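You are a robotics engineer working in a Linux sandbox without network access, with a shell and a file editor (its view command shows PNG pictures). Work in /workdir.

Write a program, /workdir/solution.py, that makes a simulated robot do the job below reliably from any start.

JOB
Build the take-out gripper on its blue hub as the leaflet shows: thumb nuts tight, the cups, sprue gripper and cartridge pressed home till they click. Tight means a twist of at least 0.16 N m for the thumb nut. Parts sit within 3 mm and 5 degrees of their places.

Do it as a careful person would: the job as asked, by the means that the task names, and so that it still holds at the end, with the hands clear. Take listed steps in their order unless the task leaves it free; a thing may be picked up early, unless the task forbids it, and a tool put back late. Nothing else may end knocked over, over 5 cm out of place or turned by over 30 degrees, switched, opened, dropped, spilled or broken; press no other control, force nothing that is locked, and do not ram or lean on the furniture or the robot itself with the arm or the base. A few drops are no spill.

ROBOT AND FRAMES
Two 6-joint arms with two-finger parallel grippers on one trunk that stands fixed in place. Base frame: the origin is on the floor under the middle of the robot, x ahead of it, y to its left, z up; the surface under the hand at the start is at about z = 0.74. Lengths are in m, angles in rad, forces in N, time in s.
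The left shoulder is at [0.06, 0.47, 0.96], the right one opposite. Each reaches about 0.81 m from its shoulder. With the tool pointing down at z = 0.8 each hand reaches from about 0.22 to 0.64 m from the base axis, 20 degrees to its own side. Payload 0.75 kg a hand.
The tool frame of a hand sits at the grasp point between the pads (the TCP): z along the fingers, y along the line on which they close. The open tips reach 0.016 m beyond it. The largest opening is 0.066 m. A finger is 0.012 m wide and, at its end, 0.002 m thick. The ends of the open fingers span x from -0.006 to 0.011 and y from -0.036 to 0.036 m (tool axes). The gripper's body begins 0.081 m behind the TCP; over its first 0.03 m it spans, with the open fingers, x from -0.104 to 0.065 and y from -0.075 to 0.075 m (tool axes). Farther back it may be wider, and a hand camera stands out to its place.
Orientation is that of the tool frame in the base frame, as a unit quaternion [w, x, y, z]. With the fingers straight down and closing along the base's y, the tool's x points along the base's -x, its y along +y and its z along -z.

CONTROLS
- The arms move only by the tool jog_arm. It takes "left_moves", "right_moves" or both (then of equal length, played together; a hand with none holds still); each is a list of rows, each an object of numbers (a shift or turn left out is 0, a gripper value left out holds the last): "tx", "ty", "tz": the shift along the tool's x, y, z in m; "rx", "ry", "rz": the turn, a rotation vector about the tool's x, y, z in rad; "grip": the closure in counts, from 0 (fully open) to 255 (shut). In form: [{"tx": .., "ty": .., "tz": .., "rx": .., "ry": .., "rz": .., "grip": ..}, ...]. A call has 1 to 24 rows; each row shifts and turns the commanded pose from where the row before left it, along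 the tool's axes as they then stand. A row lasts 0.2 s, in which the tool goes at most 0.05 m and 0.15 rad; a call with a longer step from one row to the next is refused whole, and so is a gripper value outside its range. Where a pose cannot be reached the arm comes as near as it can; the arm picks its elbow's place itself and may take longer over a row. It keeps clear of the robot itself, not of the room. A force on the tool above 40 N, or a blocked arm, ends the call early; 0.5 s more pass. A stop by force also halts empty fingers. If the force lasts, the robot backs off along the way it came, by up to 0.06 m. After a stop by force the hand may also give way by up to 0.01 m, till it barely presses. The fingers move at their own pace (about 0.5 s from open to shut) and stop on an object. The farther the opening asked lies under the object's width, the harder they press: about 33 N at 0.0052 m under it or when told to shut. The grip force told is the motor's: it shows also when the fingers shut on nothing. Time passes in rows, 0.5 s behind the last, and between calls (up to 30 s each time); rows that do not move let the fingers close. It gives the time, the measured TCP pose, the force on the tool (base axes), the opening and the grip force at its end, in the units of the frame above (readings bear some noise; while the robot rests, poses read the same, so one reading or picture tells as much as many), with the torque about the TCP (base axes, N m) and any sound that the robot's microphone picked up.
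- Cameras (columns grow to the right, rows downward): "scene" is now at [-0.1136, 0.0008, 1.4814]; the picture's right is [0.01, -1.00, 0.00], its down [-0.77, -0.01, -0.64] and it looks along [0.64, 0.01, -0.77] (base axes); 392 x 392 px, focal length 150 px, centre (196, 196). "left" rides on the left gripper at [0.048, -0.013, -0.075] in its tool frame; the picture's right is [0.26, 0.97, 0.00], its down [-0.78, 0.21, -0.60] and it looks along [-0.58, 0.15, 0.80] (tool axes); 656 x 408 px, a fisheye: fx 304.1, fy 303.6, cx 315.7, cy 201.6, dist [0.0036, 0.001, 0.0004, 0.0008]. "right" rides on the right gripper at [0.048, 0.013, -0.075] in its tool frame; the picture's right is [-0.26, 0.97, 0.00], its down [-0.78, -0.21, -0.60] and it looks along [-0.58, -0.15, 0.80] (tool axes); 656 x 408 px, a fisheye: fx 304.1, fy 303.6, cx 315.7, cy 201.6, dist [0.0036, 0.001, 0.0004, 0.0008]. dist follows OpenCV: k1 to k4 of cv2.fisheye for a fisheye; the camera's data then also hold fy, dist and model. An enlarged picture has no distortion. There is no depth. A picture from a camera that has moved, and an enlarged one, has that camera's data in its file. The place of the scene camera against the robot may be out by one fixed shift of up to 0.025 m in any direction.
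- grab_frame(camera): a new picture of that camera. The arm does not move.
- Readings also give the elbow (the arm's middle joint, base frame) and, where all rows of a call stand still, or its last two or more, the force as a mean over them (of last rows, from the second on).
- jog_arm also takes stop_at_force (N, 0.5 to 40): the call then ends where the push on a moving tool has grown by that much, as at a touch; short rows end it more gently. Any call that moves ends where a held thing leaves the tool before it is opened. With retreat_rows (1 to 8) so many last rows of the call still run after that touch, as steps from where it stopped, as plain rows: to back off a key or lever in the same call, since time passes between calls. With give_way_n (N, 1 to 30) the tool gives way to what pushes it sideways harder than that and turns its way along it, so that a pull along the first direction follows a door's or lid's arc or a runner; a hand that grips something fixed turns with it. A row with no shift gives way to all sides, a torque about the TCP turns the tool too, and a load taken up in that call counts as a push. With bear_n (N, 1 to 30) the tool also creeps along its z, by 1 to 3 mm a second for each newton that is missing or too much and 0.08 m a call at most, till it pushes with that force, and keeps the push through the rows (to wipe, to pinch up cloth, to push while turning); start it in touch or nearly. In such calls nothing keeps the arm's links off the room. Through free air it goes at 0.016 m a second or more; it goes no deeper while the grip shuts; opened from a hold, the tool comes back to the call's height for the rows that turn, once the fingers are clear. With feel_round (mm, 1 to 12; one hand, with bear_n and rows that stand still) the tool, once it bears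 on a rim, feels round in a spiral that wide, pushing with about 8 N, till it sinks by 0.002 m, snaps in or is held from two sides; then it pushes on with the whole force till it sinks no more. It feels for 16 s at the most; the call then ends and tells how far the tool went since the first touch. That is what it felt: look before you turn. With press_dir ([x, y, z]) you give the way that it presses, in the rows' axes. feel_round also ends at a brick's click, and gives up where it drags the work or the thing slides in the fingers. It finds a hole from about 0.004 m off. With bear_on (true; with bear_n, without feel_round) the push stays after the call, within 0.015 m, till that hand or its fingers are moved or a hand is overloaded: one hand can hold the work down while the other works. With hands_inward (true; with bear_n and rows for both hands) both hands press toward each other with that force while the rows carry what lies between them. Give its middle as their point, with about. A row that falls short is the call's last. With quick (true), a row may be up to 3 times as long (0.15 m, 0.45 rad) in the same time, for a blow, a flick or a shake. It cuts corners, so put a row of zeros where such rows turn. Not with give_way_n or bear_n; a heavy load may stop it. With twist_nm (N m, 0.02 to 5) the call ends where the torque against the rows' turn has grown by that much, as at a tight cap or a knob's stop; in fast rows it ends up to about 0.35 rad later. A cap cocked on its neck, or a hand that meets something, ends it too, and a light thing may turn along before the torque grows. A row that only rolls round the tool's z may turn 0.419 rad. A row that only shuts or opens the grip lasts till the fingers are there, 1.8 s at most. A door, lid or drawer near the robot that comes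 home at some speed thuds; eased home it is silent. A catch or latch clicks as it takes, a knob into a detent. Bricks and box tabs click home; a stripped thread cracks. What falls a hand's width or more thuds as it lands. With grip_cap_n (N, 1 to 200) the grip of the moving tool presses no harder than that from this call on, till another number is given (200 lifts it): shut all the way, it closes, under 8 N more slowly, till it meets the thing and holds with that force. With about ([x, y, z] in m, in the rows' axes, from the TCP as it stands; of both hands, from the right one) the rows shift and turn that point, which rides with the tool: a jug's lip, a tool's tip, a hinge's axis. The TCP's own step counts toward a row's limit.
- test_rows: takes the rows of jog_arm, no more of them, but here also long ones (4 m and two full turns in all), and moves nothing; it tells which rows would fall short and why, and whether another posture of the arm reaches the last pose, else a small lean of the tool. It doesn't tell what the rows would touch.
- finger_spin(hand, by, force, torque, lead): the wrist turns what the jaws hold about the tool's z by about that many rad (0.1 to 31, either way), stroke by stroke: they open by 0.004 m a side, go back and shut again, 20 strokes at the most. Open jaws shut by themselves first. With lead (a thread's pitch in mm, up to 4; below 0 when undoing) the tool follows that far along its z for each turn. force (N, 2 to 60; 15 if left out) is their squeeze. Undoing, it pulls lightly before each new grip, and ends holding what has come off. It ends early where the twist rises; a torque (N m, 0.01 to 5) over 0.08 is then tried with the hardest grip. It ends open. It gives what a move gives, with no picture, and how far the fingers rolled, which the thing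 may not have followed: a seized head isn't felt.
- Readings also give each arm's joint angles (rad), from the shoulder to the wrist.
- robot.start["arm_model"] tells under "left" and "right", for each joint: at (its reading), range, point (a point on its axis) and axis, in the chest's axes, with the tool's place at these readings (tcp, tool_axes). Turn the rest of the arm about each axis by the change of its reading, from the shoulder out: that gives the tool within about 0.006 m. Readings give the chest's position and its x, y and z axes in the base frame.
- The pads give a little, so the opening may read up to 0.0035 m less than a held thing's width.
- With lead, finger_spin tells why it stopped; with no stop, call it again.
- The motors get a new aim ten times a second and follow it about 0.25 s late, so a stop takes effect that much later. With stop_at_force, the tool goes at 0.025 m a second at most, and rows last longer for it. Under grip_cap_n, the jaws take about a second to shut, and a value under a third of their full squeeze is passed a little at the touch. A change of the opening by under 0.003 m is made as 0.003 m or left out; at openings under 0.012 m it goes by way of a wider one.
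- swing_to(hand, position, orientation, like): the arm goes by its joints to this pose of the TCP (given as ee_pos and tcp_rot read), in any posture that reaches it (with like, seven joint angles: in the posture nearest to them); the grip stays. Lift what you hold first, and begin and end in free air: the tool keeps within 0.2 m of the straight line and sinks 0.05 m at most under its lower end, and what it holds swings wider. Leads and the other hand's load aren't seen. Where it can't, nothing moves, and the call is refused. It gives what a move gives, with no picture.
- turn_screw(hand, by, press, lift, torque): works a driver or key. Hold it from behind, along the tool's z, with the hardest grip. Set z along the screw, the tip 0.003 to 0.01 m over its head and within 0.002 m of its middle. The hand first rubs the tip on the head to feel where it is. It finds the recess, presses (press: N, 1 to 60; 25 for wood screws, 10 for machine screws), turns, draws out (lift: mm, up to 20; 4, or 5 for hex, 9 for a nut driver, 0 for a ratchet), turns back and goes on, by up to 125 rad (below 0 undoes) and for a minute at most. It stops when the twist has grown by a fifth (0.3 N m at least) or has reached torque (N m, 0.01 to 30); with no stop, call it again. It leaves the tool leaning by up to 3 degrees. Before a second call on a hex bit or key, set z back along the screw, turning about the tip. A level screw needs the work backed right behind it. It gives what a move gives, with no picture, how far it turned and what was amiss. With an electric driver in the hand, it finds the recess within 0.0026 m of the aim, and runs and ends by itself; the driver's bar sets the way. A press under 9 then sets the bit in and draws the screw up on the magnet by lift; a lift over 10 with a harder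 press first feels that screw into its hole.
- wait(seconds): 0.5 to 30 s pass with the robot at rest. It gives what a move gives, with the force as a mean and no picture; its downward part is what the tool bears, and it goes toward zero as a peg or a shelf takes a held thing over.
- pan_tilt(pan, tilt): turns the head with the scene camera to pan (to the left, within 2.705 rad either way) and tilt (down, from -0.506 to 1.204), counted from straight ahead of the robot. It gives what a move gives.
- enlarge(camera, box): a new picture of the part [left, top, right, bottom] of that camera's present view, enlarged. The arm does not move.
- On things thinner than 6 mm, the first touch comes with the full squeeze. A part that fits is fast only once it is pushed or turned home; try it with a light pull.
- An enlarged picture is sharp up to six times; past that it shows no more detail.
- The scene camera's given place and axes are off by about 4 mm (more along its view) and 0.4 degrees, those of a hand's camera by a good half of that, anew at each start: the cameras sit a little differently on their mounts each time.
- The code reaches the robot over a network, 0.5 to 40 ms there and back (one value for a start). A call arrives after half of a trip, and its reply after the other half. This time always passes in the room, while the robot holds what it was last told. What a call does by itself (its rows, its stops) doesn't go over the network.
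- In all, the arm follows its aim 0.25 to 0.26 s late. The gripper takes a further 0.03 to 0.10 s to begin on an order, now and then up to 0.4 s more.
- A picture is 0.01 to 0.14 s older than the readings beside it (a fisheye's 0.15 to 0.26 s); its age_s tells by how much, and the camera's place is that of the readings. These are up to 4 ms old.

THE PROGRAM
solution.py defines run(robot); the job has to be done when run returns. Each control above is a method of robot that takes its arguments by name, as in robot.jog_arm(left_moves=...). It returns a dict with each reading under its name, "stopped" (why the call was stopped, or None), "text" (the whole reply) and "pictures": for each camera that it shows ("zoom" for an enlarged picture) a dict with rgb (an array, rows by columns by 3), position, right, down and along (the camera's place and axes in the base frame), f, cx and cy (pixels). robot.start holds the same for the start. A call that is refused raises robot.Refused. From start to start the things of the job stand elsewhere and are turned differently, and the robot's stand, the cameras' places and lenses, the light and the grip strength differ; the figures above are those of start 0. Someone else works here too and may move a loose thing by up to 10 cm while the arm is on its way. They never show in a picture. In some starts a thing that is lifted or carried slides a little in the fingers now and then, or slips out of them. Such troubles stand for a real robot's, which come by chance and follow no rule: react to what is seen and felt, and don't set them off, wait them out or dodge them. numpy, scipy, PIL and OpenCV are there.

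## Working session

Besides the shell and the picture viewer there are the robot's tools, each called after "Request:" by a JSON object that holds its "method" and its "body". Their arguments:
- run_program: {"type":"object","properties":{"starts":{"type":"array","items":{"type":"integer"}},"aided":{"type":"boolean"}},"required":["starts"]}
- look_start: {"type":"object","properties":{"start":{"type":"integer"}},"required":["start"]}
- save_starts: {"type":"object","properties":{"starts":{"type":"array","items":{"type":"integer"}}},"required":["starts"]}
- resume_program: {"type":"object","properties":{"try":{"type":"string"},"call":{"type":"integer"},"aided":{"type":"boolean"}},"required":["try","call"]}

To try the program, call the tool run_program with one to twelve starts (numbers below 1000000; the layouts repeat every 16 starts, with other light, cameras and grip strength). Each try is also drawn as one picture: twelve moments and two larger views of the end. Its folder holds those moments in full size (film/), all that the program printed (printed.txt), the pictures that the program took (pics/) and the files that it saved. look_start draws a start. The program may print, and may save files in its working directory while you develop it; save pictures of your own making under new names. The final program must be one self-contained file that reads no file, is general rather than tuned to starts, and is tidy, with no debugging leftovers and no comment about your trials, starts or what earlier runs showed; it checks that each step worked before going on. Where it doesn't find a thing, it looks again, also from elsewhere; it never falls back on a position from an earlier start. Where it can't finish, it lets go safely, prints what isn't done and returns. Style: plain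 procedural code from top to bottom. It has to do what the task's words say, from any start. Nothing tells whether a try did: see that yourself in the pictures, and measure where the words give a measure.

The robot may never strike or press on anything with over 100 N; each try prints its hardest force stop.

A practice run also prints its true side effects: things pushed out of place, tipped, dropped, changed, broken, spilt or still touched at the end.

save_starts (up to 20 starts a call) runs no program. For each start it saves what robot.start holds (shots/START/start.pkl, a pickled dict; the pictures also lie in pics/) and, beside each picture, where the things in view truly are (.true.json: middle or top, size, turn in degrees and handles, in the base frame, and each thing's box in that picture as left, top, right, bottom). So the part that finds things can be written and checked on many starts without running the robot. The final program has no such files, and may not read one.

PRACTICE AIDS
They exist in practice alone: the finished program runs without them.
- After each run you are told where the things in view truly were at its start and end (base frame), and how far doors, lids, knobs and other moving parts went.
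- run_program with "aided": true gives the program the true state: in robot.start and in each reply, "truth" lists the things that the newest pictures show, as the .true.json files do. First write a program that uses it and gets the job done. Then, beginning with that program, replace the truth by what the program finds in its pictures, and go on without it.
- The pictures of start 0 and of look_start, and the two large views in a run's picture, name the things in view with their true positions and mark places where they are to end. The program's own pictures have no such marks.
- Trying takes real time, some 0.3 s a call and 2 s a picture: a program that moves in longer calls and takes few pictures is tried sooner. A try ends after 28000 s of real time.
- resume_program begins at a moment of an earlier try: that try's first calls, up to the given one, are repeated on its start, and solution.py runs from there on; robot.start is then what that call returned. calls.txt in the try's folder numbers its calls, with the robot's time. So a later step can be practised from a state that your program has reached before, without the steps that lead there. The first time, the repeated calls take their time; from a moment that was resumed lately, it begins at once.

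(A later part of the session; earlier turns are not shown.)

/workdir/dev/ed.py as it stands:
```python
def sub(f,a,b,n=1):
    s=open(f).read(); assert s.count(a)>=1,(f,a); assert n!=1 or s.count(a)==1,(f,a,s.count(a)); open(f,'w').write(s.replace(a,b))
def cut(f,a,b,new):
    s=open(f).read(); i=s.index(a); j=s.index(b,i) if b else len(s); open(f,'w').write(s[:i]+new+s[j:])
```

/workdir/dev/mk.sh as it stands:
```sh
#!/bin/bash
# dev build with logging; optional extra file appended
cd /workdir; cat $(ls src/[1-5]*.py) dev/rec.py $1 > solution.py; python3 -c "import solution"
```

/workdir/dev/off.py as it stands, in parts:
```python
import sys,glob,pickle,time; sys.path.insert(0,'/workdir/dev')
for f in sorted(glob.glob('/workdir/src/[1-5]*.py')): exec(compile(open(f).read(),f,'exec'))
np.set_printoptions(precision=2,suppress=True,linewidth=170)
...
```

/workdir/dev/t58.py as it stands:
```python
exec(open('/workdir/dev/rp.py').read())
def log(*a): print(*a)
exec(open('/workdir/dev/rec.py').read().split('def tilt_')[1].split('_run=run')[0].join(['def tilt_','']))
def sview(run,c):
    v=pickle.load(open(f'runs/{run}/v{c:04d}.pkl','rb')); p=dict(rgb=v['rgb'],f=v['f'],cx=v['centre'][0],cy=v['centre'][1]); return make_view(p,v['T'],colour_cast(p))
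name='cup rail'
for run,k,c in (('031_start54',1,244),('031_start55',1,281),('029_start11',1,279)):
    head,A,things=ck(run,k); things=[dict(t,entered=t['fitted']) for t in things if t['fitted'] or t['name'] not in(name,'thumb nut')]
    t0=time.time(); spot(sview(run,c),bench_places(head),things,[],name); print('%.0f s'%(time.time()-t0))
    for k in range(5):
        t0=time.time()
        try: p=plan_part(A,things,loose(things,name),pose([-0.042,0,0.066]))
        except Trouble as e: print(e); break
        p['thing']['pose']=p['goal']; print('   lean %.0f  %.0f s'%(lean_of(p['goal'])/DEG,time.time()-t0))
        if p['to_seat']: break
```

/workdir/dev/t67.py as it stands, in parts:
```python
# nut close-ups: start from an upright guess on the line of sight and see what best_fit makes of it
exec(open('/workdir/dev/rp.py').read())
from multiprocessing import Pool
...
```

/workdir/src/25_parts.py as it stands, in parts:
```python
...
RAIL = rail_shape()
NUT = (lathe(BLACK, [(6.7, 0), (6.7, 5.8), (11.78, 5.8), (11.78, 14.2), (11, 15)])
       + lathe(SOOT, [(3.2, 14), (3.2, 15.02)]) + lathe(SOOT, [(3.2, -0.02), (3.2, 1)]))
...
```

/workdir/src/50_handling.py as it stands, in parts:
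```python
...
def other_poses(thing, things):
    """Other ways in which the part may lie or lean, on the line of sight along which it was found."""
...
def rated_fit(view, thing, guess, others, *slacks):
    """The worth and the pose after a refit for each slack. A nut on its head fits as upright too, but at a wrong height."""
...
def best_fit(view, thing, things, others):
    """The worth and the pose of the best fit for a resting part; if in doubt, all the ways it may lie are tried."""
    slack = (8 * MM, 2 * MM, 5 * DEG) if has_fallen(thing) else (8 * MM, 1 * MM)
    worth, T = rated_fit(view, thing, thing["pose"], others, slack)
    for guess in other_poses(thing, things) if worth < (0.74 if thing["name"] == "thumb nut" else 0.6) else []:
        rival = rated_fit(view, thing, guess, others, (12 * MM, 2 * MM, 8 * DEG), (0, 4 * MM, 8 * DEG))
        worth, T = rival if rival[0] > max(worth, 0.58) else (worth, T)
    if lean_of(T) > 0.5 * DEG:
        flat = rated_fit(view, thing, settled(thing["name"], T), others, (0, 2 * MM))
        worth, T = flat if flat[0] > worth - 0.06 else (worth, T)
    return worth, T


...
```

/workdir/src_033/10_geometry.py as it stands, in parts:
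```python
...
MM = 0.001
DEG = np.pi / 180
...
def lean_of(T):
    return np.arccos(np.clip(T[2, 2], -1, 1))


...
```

View /tmp/a.png

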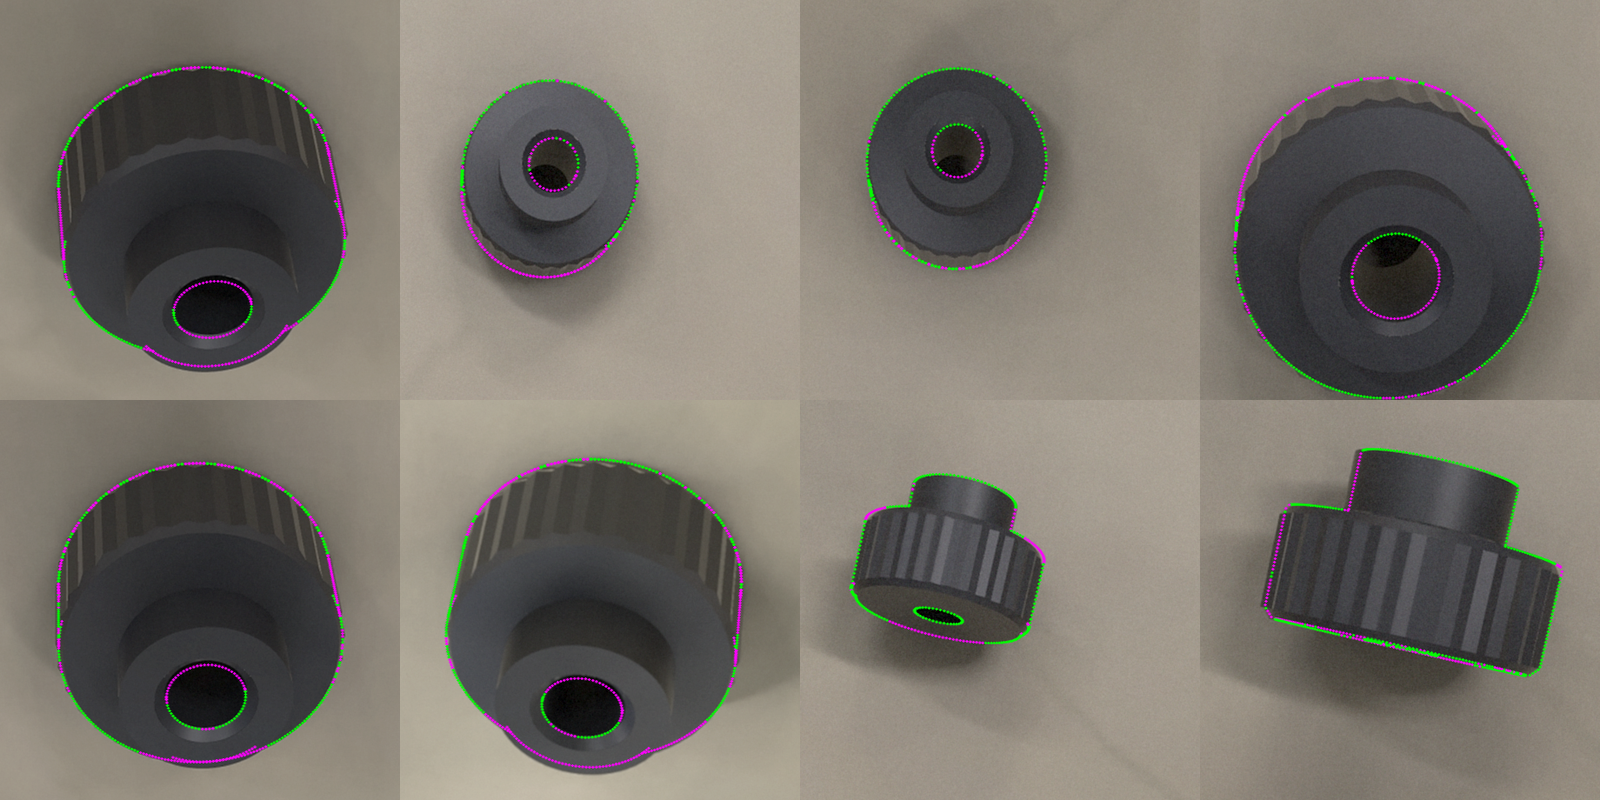

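```bash
cd /workdir && python3 - <<'E'
import sys; sys.path.insert(0,'/workdir/dev')
from ed import *
S='/workdir/src/'
sub(S+'25_parts.py','[(6.7, 0), (6.7, 5.8), (11.78, 5.8), (11.78, 14.2), (11, 15)]','[(6.9, 0), (6.9, 5.8), (11, 5.8), (11.78, 6.6), (11.78, 14.2), (11, 15)]')
sub(S+'50_handling.py','max(worth, 0.58)','max(worth, 0.52)')
E
python3 dev/t67.py > /tmp/o67; grep -E "WRONG|true (180|90)|[0-9][0-9]s" /tmp/o67 | sed 's/| down.*| best/| best/'; grep "true 0" /tmp/o67 | awk '{print $7}' | sort | sed -n '1p;3p;10p;40p;$p'; cat dev/t26.py | head -40
```

```text
64 493 true 180 | up 0.49 0.49 z-4.4 | best 0.79 lean 180 z0.7 8s 
64 497 true 180 | up 0.40 0.40 z-5.2 | best 0.77 lean 180 z-0.3 10s 
64 507 true 180 | up 0.54 0.54 z-4.2 | best 0.80 lean 180 z1.2 7s 
64 513 true 180 | up 0.32 0.32 z-4.8 | best 0.73 lean 166 z-3.0 7s WRONG
64 531 true 180 | up 0.36 0.36 z-5.2 | best 0.71 lean 180 z0.2 6s 
64 537 true 180 | up 0.42 0.42 z-5.5 | best 0.93 lean 177 z-0.4 7s WRONG
64 541 true 180 | up 0.41 0.41 z0.2 | best 0.71 lean 180 z-0.1 15s 
64 594 true 180 | up 0.53 0.53 z-5.0 | best 0.86 lean 180 z1.1 8s 
64 598 true 180 | up 0.44 0.44 z-5.1 | best 0.85 lean 180 z0.3 12s 
65 192 true 180 | up 0.42 0.42 z-5.1 | best 0.78 lean 180 z0.6 7s 
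65 196 true 180 | up 0.32 0.32 z-5.9 | best 0.70 lean 180 z-0.1 13s 
66 568 true 90 | up 0.25 0.25 z2.3 | best 0.76 lean 90 z3.1 7s 
66 573 true 90 | up 0.22 0.22 z2.6 | best 0.78 lean 90 z3.3 8s 
66 577 true 90 | up 0.24 0.24 z1.5 | best 0.87 lean 90 z2.7 11s 
69 666 true 180 | up 0.59 0.59 z-3.7 | best 0.89 lean 177 z0.6 7s 
69 671 true 180 | up 0.65 0.65 z-3.4 | best 0.92 lean 177 z0.4 8s WRONG
69 676 true 180 | up 0.48 0.48 z-3.5 | best 0.78 lean 180 z1.8 8s 
69 680 true 180 | up 0.34 0.34 z-4.5 | best 0.88 lean 176 z-0.3 14s WRONG
48 305 true 0 | up 0.72 0.72 z0.5 | best 0.75 lean 0 z0.5 11s 
48 364 true 0 | up 0.72 0.72 z0.4 | best 0.71 lean 0 z0.4 12s 
48 712 true 0 | up 0.73 0.73 z0.2 | best 0.74 lean 0 z0.4 12s 
51 652 true 0 | up 0.71 0.71 z1.0 | best 0.77 lean 3 z0.8 12s 
53 664 true 0 | up 0.69 0.69 z0.7 | best 0.73 lean 180 z6.4 8s WRONG
0.69
0.72
0.75
0.82
0.96
exec(open('/workdir/dev/off.py').read())
def log(*a): print(*a)
def tilt_(T): return (180-lean_of(T)/DEG)*np.sign(-T[2,0]+1e-9)
def sh(p): 
    if p['merit']<-0.5: return 'none'
    a,b=p['start']@p['hold'],p['goal']@p['hold']
    return '%s m%.1f y%.0f t%.0f>%.0f h%.0f>%.0f start %s goal %s'%(p['arm']['hand'],p['merit']*1000,tips_of(p['hold'])[1]*1000,tilt_(a),tilt_(b),heading_of(a)/DEG,heading_of(b)/DEG,p['start'][:2,3],p['goal'][:3,3])
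BASEZ={'cup rail':(0,90),'thumb nut':(0,0),'suction cup':(0.010,0),'sprue gripper':(0.018,90),'vacuum cartridge':(0.018,0),'peg board':(0,0),'parts block':(0,90)}
def true_things(tr):
    things=[make_thing('hub',np.eye(4)),make_thing('leaflet',upright([0.135,0.10,0]))]
    for t in tr:
        if t['name'] in BASEZ:
            z,dy=BASEZ[t['name']]; things.append(make_thing(t['name'],upright([t['centre'][0]-0.515,t['centre'][1]+0.065,z],(t['yaw']+dy)*DEG)))
    return things
STEPS=[('cup rail',(x,0,0.066)) for x in(.042,-.042)]+[('thumb nut',(x,0,0.086)) for x in(.042,-.042)]+[('suction cup',(x,y,.1225)) for x in(.042,-.042) for y in (STEM,-STEM)]+[('sprue gripper',(0,0,.066)),('vacuum cartridge',(.0909,0,.066))]
if __name__=='__main__':
  for n in range(int(sys.argv[1]),16,2):
    A=arms(n); things=true_things(pickle.load(open(glob.glob('/workdir/runs/02[34]_start%d/bench.pkl'%(16+n))[0],'rb'))[1]); t0=time.time(); print(n)
    things[1]['pose'][0,3]=[130,165,221,130,190,200,231,190,192,161,218,171,222,184,149,191][n]*MM
    for name,seat in STEPS:
        for k in range(3):
            p=plan_part(A,things,loose(things,name),pose(seat)); p['thing']['pose']=p['goal']
            if p['to_seat']: p['thing']['fitted']=True; break
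    print(time.time()-t0)
```

```bash
cd /workdir && python3 - <<'E'
import sys; sys.path.insert(0,'/workdir/dev')
from ed import *
S='/workdir/src/'
sub(S+'25_parts.py','[(6.9, 0), (6.9, 5.8), (11, 5.8), (11.78, 6.6), (11.78, 14.2), (11, 15)]','[(6.7, 0), (6.7, 5.8), (11.78, 5.8), (11.78, 14.2), (11, 15)]')
cut(S+'50_handling.py','''    for guess in other_poses(thing, things) if worth''','''    if lean_of(T) > 0.5 * DEG:''','''    guesses = other_poses(thing, things) if worth < 0.6 else []
    rivals = [rated_fit(view, thing, guess, others, (12 * MM, 2 * MM, 8 * DEG), (0, 4 * MM, 8 * DEG)) for guess in guesses]
    worth, T = max([(worth, T)] + [rival for rival in rivals if rival[0] > max(worth + 0.08, 0.55)], key=lambda found: found[0])
''')
E
python3 dev/t67.py > /tmp/o67; grep -E "WRONG|true (180|90)|[0-9][0-9]s" /tmp/o67 | sed 's/| down.*| best/| best/'; grep "true 0" /tmp/o67 | awk '{print $7}' | sort | sed -n '1p;3p;10p;40p;$p'
sed -i "s/things=\[make_thing('hub',np.eye(4)),make_thing('leaflet',upright(\[0.135,0.10,0\]))\]/things=[make_thing('hub',np.eye(4)),make_thing('leaflet',upright([0.135,0.10,0])),make_thing('deck',pose([-0.515,0.065,-0.74]))]/" dev/t26.py
(python3 dev/t26.py 0 > /tmp/p0 2>&1 &) ; python3 dev/t26.py 1 > /tmp/p1 2>&1; sleep 20; cat /tmp/p0 /tmp/p1 | grep -E "Error|Trouble|^[0-9]" | tr '\n' ' '; cat /tmp/p0 /tmp/p1 | grep -E "^plan (cup rail|thumb)" | sed 's/\[(.*)\] //' | awk '{print $2,$3,$4,$5}' | sed 's/\.[0-9]$//' | sort | uniq -c
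```

```text
64 493 true 180 | up 0.36 0.36 z-5.9 | best 0.79 lean 180 z-1.3 6s 
64 497 true 180 | up 0.29 0.29 z-6.2 | best 0.68 lean 180 z-1.7 9s 
64 507 true 180 | up 0.50 0.50 z-4.5 | best 0.74 lean 180 z-0.2 6s 
64 513 true 180 | up 0.43 0.43 z-4.6 | best 0.64 lean 166 z-3.9 6s WRONG
64 531 true 180 | up 0.46 0.46 z-5.2 | best 0.46 lean 0 z-5.2 6s WRONG
64 537 true 180 | up 0.46 0.46 z-4.7 | best 0.90 lean 177 z-1.2 7s WRONG
64 541 true 180 | up 0.46 0.46 z-6.0 | best 0.60 lean 180 z-0.7 10s 
64 594 true 180 | up 0.49 0.49 z-6.3 | best 0.89 lean 180 z-1.5 6s 
64 598 true 180 | up 0.37 0.37 z-6.4 | best 0.75 lean 180 z-1.4 9s 
65 192 true 180 | up 0.47 0.47 z-5.7 | best 0.71 lean 180 z-0.6 7s 
65 196 true 180 | up 0.38 0.38 z-6.3 | best 0.71 lean 180 z-1.0 9s 
66 568 true 90 | up 0.28 0.28 z2.4 | best 0.78 lean 90 z2.3 7s 
66 573 true 90 | up 0.27 0.27 z2.7 | best 0.81 lean 90 z2.6 6s 
66 577 true 90 | up 0.26 0.26 z1.6 | best 0.91 lean 90 z0.6 9s 
69 666 true 180 | up 0.44 0.44 z-5.5 | best 0.88 lean 180 z-0.7 6s 
69 671 true 180 | up 0.52 0.52 z-5.4 | best 0.88 lean 180 z-0.4 6s 
69 676 true 180 | up 0.38 0.38 z-4.8 | best 0.75 lean 180 z0.6 7s 
69 680 true 180 | up 0.25 0.25 z-5.3 | best 0.71 lean 180 z-0.6 10s 
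0.73
0.76
0.79
0.83
0.91
0 53.28393602371216 2 36.57731294631958 4 56.90850353240967 6 44.372859954833984 8 50.01303577423096 10 45.36396384239197 3 35.93899655342102 5 51.369771003723145 7 49.77876019477844 9 43.52819800376892 11 44.128936529159546 13 34.74313688278198 15 30.071254014968872       1 cup rail left m2
      2 cup rail left m3
      3 cup rail left m5
      2 cup rail left m6
     17 cup rail left m7
      2 cup rail left m8
      1 cup rail right m1
     13 cup rail right m2
     14 cup rail right m6
      1 thumb nut 1 
      1 thumb nut left m5
      1 thumb nut left m6
      2 thumb nut left m7
     12 thumb nut left m8
      2 thumb nut right m3
      2 thumb nut right m4
      9 thumb nut right m5
     13 thumb nut right m7
```

```bash
cd /workdir; pgrep -fa "dev/t" ; cat /tmp/p0 /tmp/p1 | grep -E "Error|Trouble|^[0-9]" | cut -c1-6 | tr '\n' ' '; echo; cat /tmp/p0 /tmp/p1 | grep -E "^plan" | sed 's/\[(.*)\] //' | sed -E 's/^plan (.*) (left|right) m(-?[0-9]+).*/\1 \2 \3/' | sort | uniq -c; head -c 600 /tmp/p1; grep -n "def spot\|def survey\|def best_fit\|def rated_fit\|let_downs" src/*.py | head -20
```

```text
0 53.283 2 36.577 4 56.908 6 44.372 8 50.013 10 54.009 12 42.610 14 40.277 1 45.363 3 35.938 5 51.369 7 49.778 9 43.528 11 44.128 13 34.743 15 30.071 
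      1 cup rail left 2
      2 cup rail left 3
      3 cup rail left 5
      2 cup rail left 6
     21 cup rail left 7
      2 cup rail left 8
      1 cup rail right 1
     15 cup rail right 2
     16 cup rail right 6
     14 sprue gripper right 3
      2 sprue gripper right 4
     15 suction cup right 5
      2 suction cup right 6
     32 suction cup right 7
     15 suction cup right 8
      1 thumb nut left 5
      1 thumb nut left 6
      3 thumb nut left 7
     14 thumb nut left 8
      2 thumb nut right 3
      2 thumb nut right 4
     12 thumb nut right 5
     16 thumb nut right 7
     16 vacuum cartridge right 1
1
plan cup rail [(4.3, True), (4.1, False)] right m1.3 y0 t36>36 h87>90 start [-0.11  0.18] goal [0.04 0.   0.07]
plan cup rail [(6.8, False)] left m7.8 y44 t0>0 h-10>-80 start [0.06 0.24] goal [-0.17  0.01  0.  ]
plan cup rail [(9.4, True)] right m6.4 y0 t0>0 h50>90 start [-0.17  0.01] goal [-0.04  0.    0.07]
plan thumb nut [(5.9, False), (-0.2, True), (5.9, False), (-0.1, False)] left m8.0 y0 t0>0 h-31>-60 start [-0.06  0.25] goal [-0.17  0.1   0.  ]
plan thumb nut [(8.1, True), (-0.2, True), (5.9, False), (-0.1, False)] right m5.1 y0 t18>18 h60>60 start [-0.17  0.1 ] goal [0.04 0.   0.09]
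src/50_handling.py:172:def rated_fit(view, thing, guess, others, *slacks):
src/50_handling.py:183:def best_fit(view, thing, things, others):
src/52_survey.py:89:def discount(rated, let_downs):
src/52_survey.py:91:    return [(score - 0.07 * sum(norm((T - other)[:3, 3]) < 0.015 for other in let_downs), T) for score, T in rated]
src/52_survey.py:94:def spot(view, places, things, hands, wanted, let_downs):
src/52_survey.py:99:        rated = discount(rate(view, name, guesses, things, hands, False), let_downs)
src/52_survey.py:103:            fallen = discount(rate(view, name, guesses, things, hands, lean_of(rest) > 0), let_downs)
src/52_survey.py:112:def survey(head, arms, things, wanted, let_downs=()):
src/52_survey.py:121:        spot(view, bench_places(head), things, hands, wanted, let_downs)
src/58_job.py:289:    arms["right"]["heard"], let_downs = "", []
src/58_job.py:293:            survey(head, arms, things, name, let_downs)
src/58_job.py:305:            let_downs += [part["pose"] for part in parts if not any(part is thing for thing in things)]
```

```bash
cd /workdir && sed -i 's/things,\[\],name); print/things,[],name,[]); print/' dev/t58.py && (timeout 560 python3 dev/t59.py 11 22 > /tmp/m1 2>&1 &) ; timeout 560 python3 dev/t59.py 12 22 > /tmp/m2 2>&1; sleep 3; cat /tmp/m1 /tmp/m2 | cut -c1-170
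```

```text
0 L2 k1 cup rail r1 [ 43. 165.  10.] l3 r3 | min 3.0 jump 0.12 q4 0.89 9s
1 L8 k0 cup rail r1 [-71.  52.  10.] l0 l8 r2 | min 2.8 jump 0.16 q4 0.26 10s
2 L2 k8 sprue gripper r2 [-112.  -85.   16.] r7 l4 r4 | min 4.6 jump 0.13 q4 0.69 28s
3 L4 k2 thumb nut r1 [-69. 147.  12.] l7 l2 r5 | min 4.7 jump 0.13 q4 0.60 43s
4 L11 k1 cup rail r1 [ 45. 105.  10.] l5 l3 r6 | min 2.9 jump 0.16 q4 0.54 34s
5 L0 k3 thumb nut r2 [-153.   63.    5.] l5 r8 | min 4.9 jump 0.15 q4 0.81 9s
6 L2 k7 suction cup r1 [-28. -82.   9.] r4 r8 | min 6.8 jump 0.16 q4 0.62 9s
7 L14 k4 suction cup r2 [ 50. -98.  26.] r5 l2 l7 l4 r5 | min 3.3 jump 0.17 q4 0.60 54s
8 L7 k7 suction cup r2 [  16. -149.   26.] r5 l2 l7 l4 r8 | min 3.3 jump 0.17 q4 0.60 62s
9 L14 k1 cup rail r1 [129. 121.  10.] l4 l8 r6 | min 2.8 jump 0.13 q4 0.69 14s
10 L2 k0 cup rail r1 [-121.  114.   10.] l3 r3 | min 3.0 jump 0.12 q4 0.69 9s
11 L2 k1 cup rail r1 [-26.  75.  10.] l3 r3 | min 3.0 jump 0.12 q4 0.53 8s
12 L1 k0 cup rail r1 [ -2. 188.  10.] l3 r8 r2 | min 2.7 jump 0.17 q4 0.61 12s
13 L8 k3 thumb nut r2 [-39.  90.   5.] l5 r8 | min 4.6 jump 0.12 q4 0.82 11s
14 L5 k1 cup rail r1 [-87.  37.  10.] r3 r6 | min 2.7 jump 0.11 q4 1.10 8s
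15 L6 k0 cup rail r1 [-19.   9.  20.] r3 r8 r2 | min -6.0 jump 0.10 q4 0.62 11s
16 L15 k8 sprue gripper r1 [ -84. -105.    9.] TROUBLE there is no way to take a sprue gripper | min 1000.0 jump 0.00 q4 9.00 31s
17 L12 k3 thumb nut r1 [-108.  115.   12.] l7 l2 r8 | min 4.7 jump 0.15 q4 0.95 41s
18 L15 k0 cup rail r1 [-113.  -20.   10.] l3 r3 | min 3.0 jump 0.11 q4 0.75 9s
0 L9 k0 cup rail r1 [-141.  105.   10.] l8 l3 l8 r2 | min 2.9 jump 0.13 q4 0.61 35s
1 L15 k3 thumb nut r1 [-144.   96.   12.] r7 l2 r8 | min 4.7 jump 0.16 q4 0.95 39s
2 L3 k0 cup rail r1 [ 21. -13.  20.] TROUBLE there is no way to take a cup rail | min 1000.0 jump 0.00 q4 9.00 28s
3 L3 k8 sprue gripper r2 [-102.  -23.   16.] r3 r3 r4 | min 2.3 jump 0.12 q4 0.79 25s
4 L13 k4 suction cup r2 [ 43. -29.  36.] TROUBLE there is no way to take a suction cup | min 1000.0 jump 0.00 q4 9.00 18s
5 L9 k1 cup rail r1 [-107.   43.   10.] l2 r6 | min 2.8 jump 0.15 q4 0.50 6s
6 L10 k9 vacuum cartridge r1 [ 14. -38.  19.] TROUBLE there is no way to take a vacuum cartridge | min 1000.0 jump 0.00 q4 9.00 23s
7 L11 k8 sprue gripper r2 [-93. -44.  16.] l4 r4 | min 9.3 jump 0.13 q4 0.70 6s
8 L4 k1 cup rail r1 [-167.   50.   10.] l2 r6 | min 3.0 jump 0.14 q4 0.57 5s
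9 L14 k2 thumb nut r2 [-202.   60.    5.] r5 r5 | min 5.2 jump 0.12 q4 0.51 10s
10 L1 k0 cup rail r1 [-44.  44.  20.] l4 r2 | min 8.3 jump 0.12 q4 0.53 7s
11 L2 k9 vacuum cartridge r1 [-157. -225.    9.] r-2 r2 | min 0.1 jump 0.14 q4 0.63 24s
12 L3 k8 sprue gripper r2 [-136. -107.   16.] r2 l4 r4 | min -0.1 jump 0.13 q4 0.80 29s
13 L8 k3 thumb nut r2 [-100.  108.    5.] r5 r8 | min 4.9 jump 0.14 q4 0.95 9s
14 L0 k0 cup rail r1 [-141.   37.   10.] l1 l8 r2 | min 2.8 jump 0.16 q4 0.33 11s
15 L2 k3 thumb nut r2 [-165.   62.    5.] r5 r8 | min 4.9 jump 0.14 q4 0.95 11s
16 L1 k9 vacuum cartridge r1 [ 35. -34.  19.] TROUBLE there is no way to take a vacuum cartridge | min 1000.0 jump 0.00 q4 9.00 27s
17 L5 k4 suction cup r1 [90. 12.  9.] TROUBLE there is no way to take a suction cup | min 1000.0 jump 0.00 q4 9.00 34s
18 L8 k1 cup rail r1 [-76. 112.  10.] l7 l3 r6 | min 2.9 jump 0.13 q4 0.74 34s
19 L12 k9 vacuum cartridge r1 [ -82. -167.    9.] r2 r2 | min 1.2 jump 0.20 q4 0.63 11s
20 L4 k0 cup rail r1 [-173.   85.   10.] l8 l3 r8 r2 | min 2.9 jump 0.10 q4 0.61 41s
21 L2 k0 cup rail r1 [-82.  74.  10.] l3 r3 | min 3.0 jump 0.12 q4 0.54 8s
```

```bash
cd /workdir && cp -r src src_034 && dev/mk.sh && wc -l solution.py
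```

```text
1763 solution.py
```

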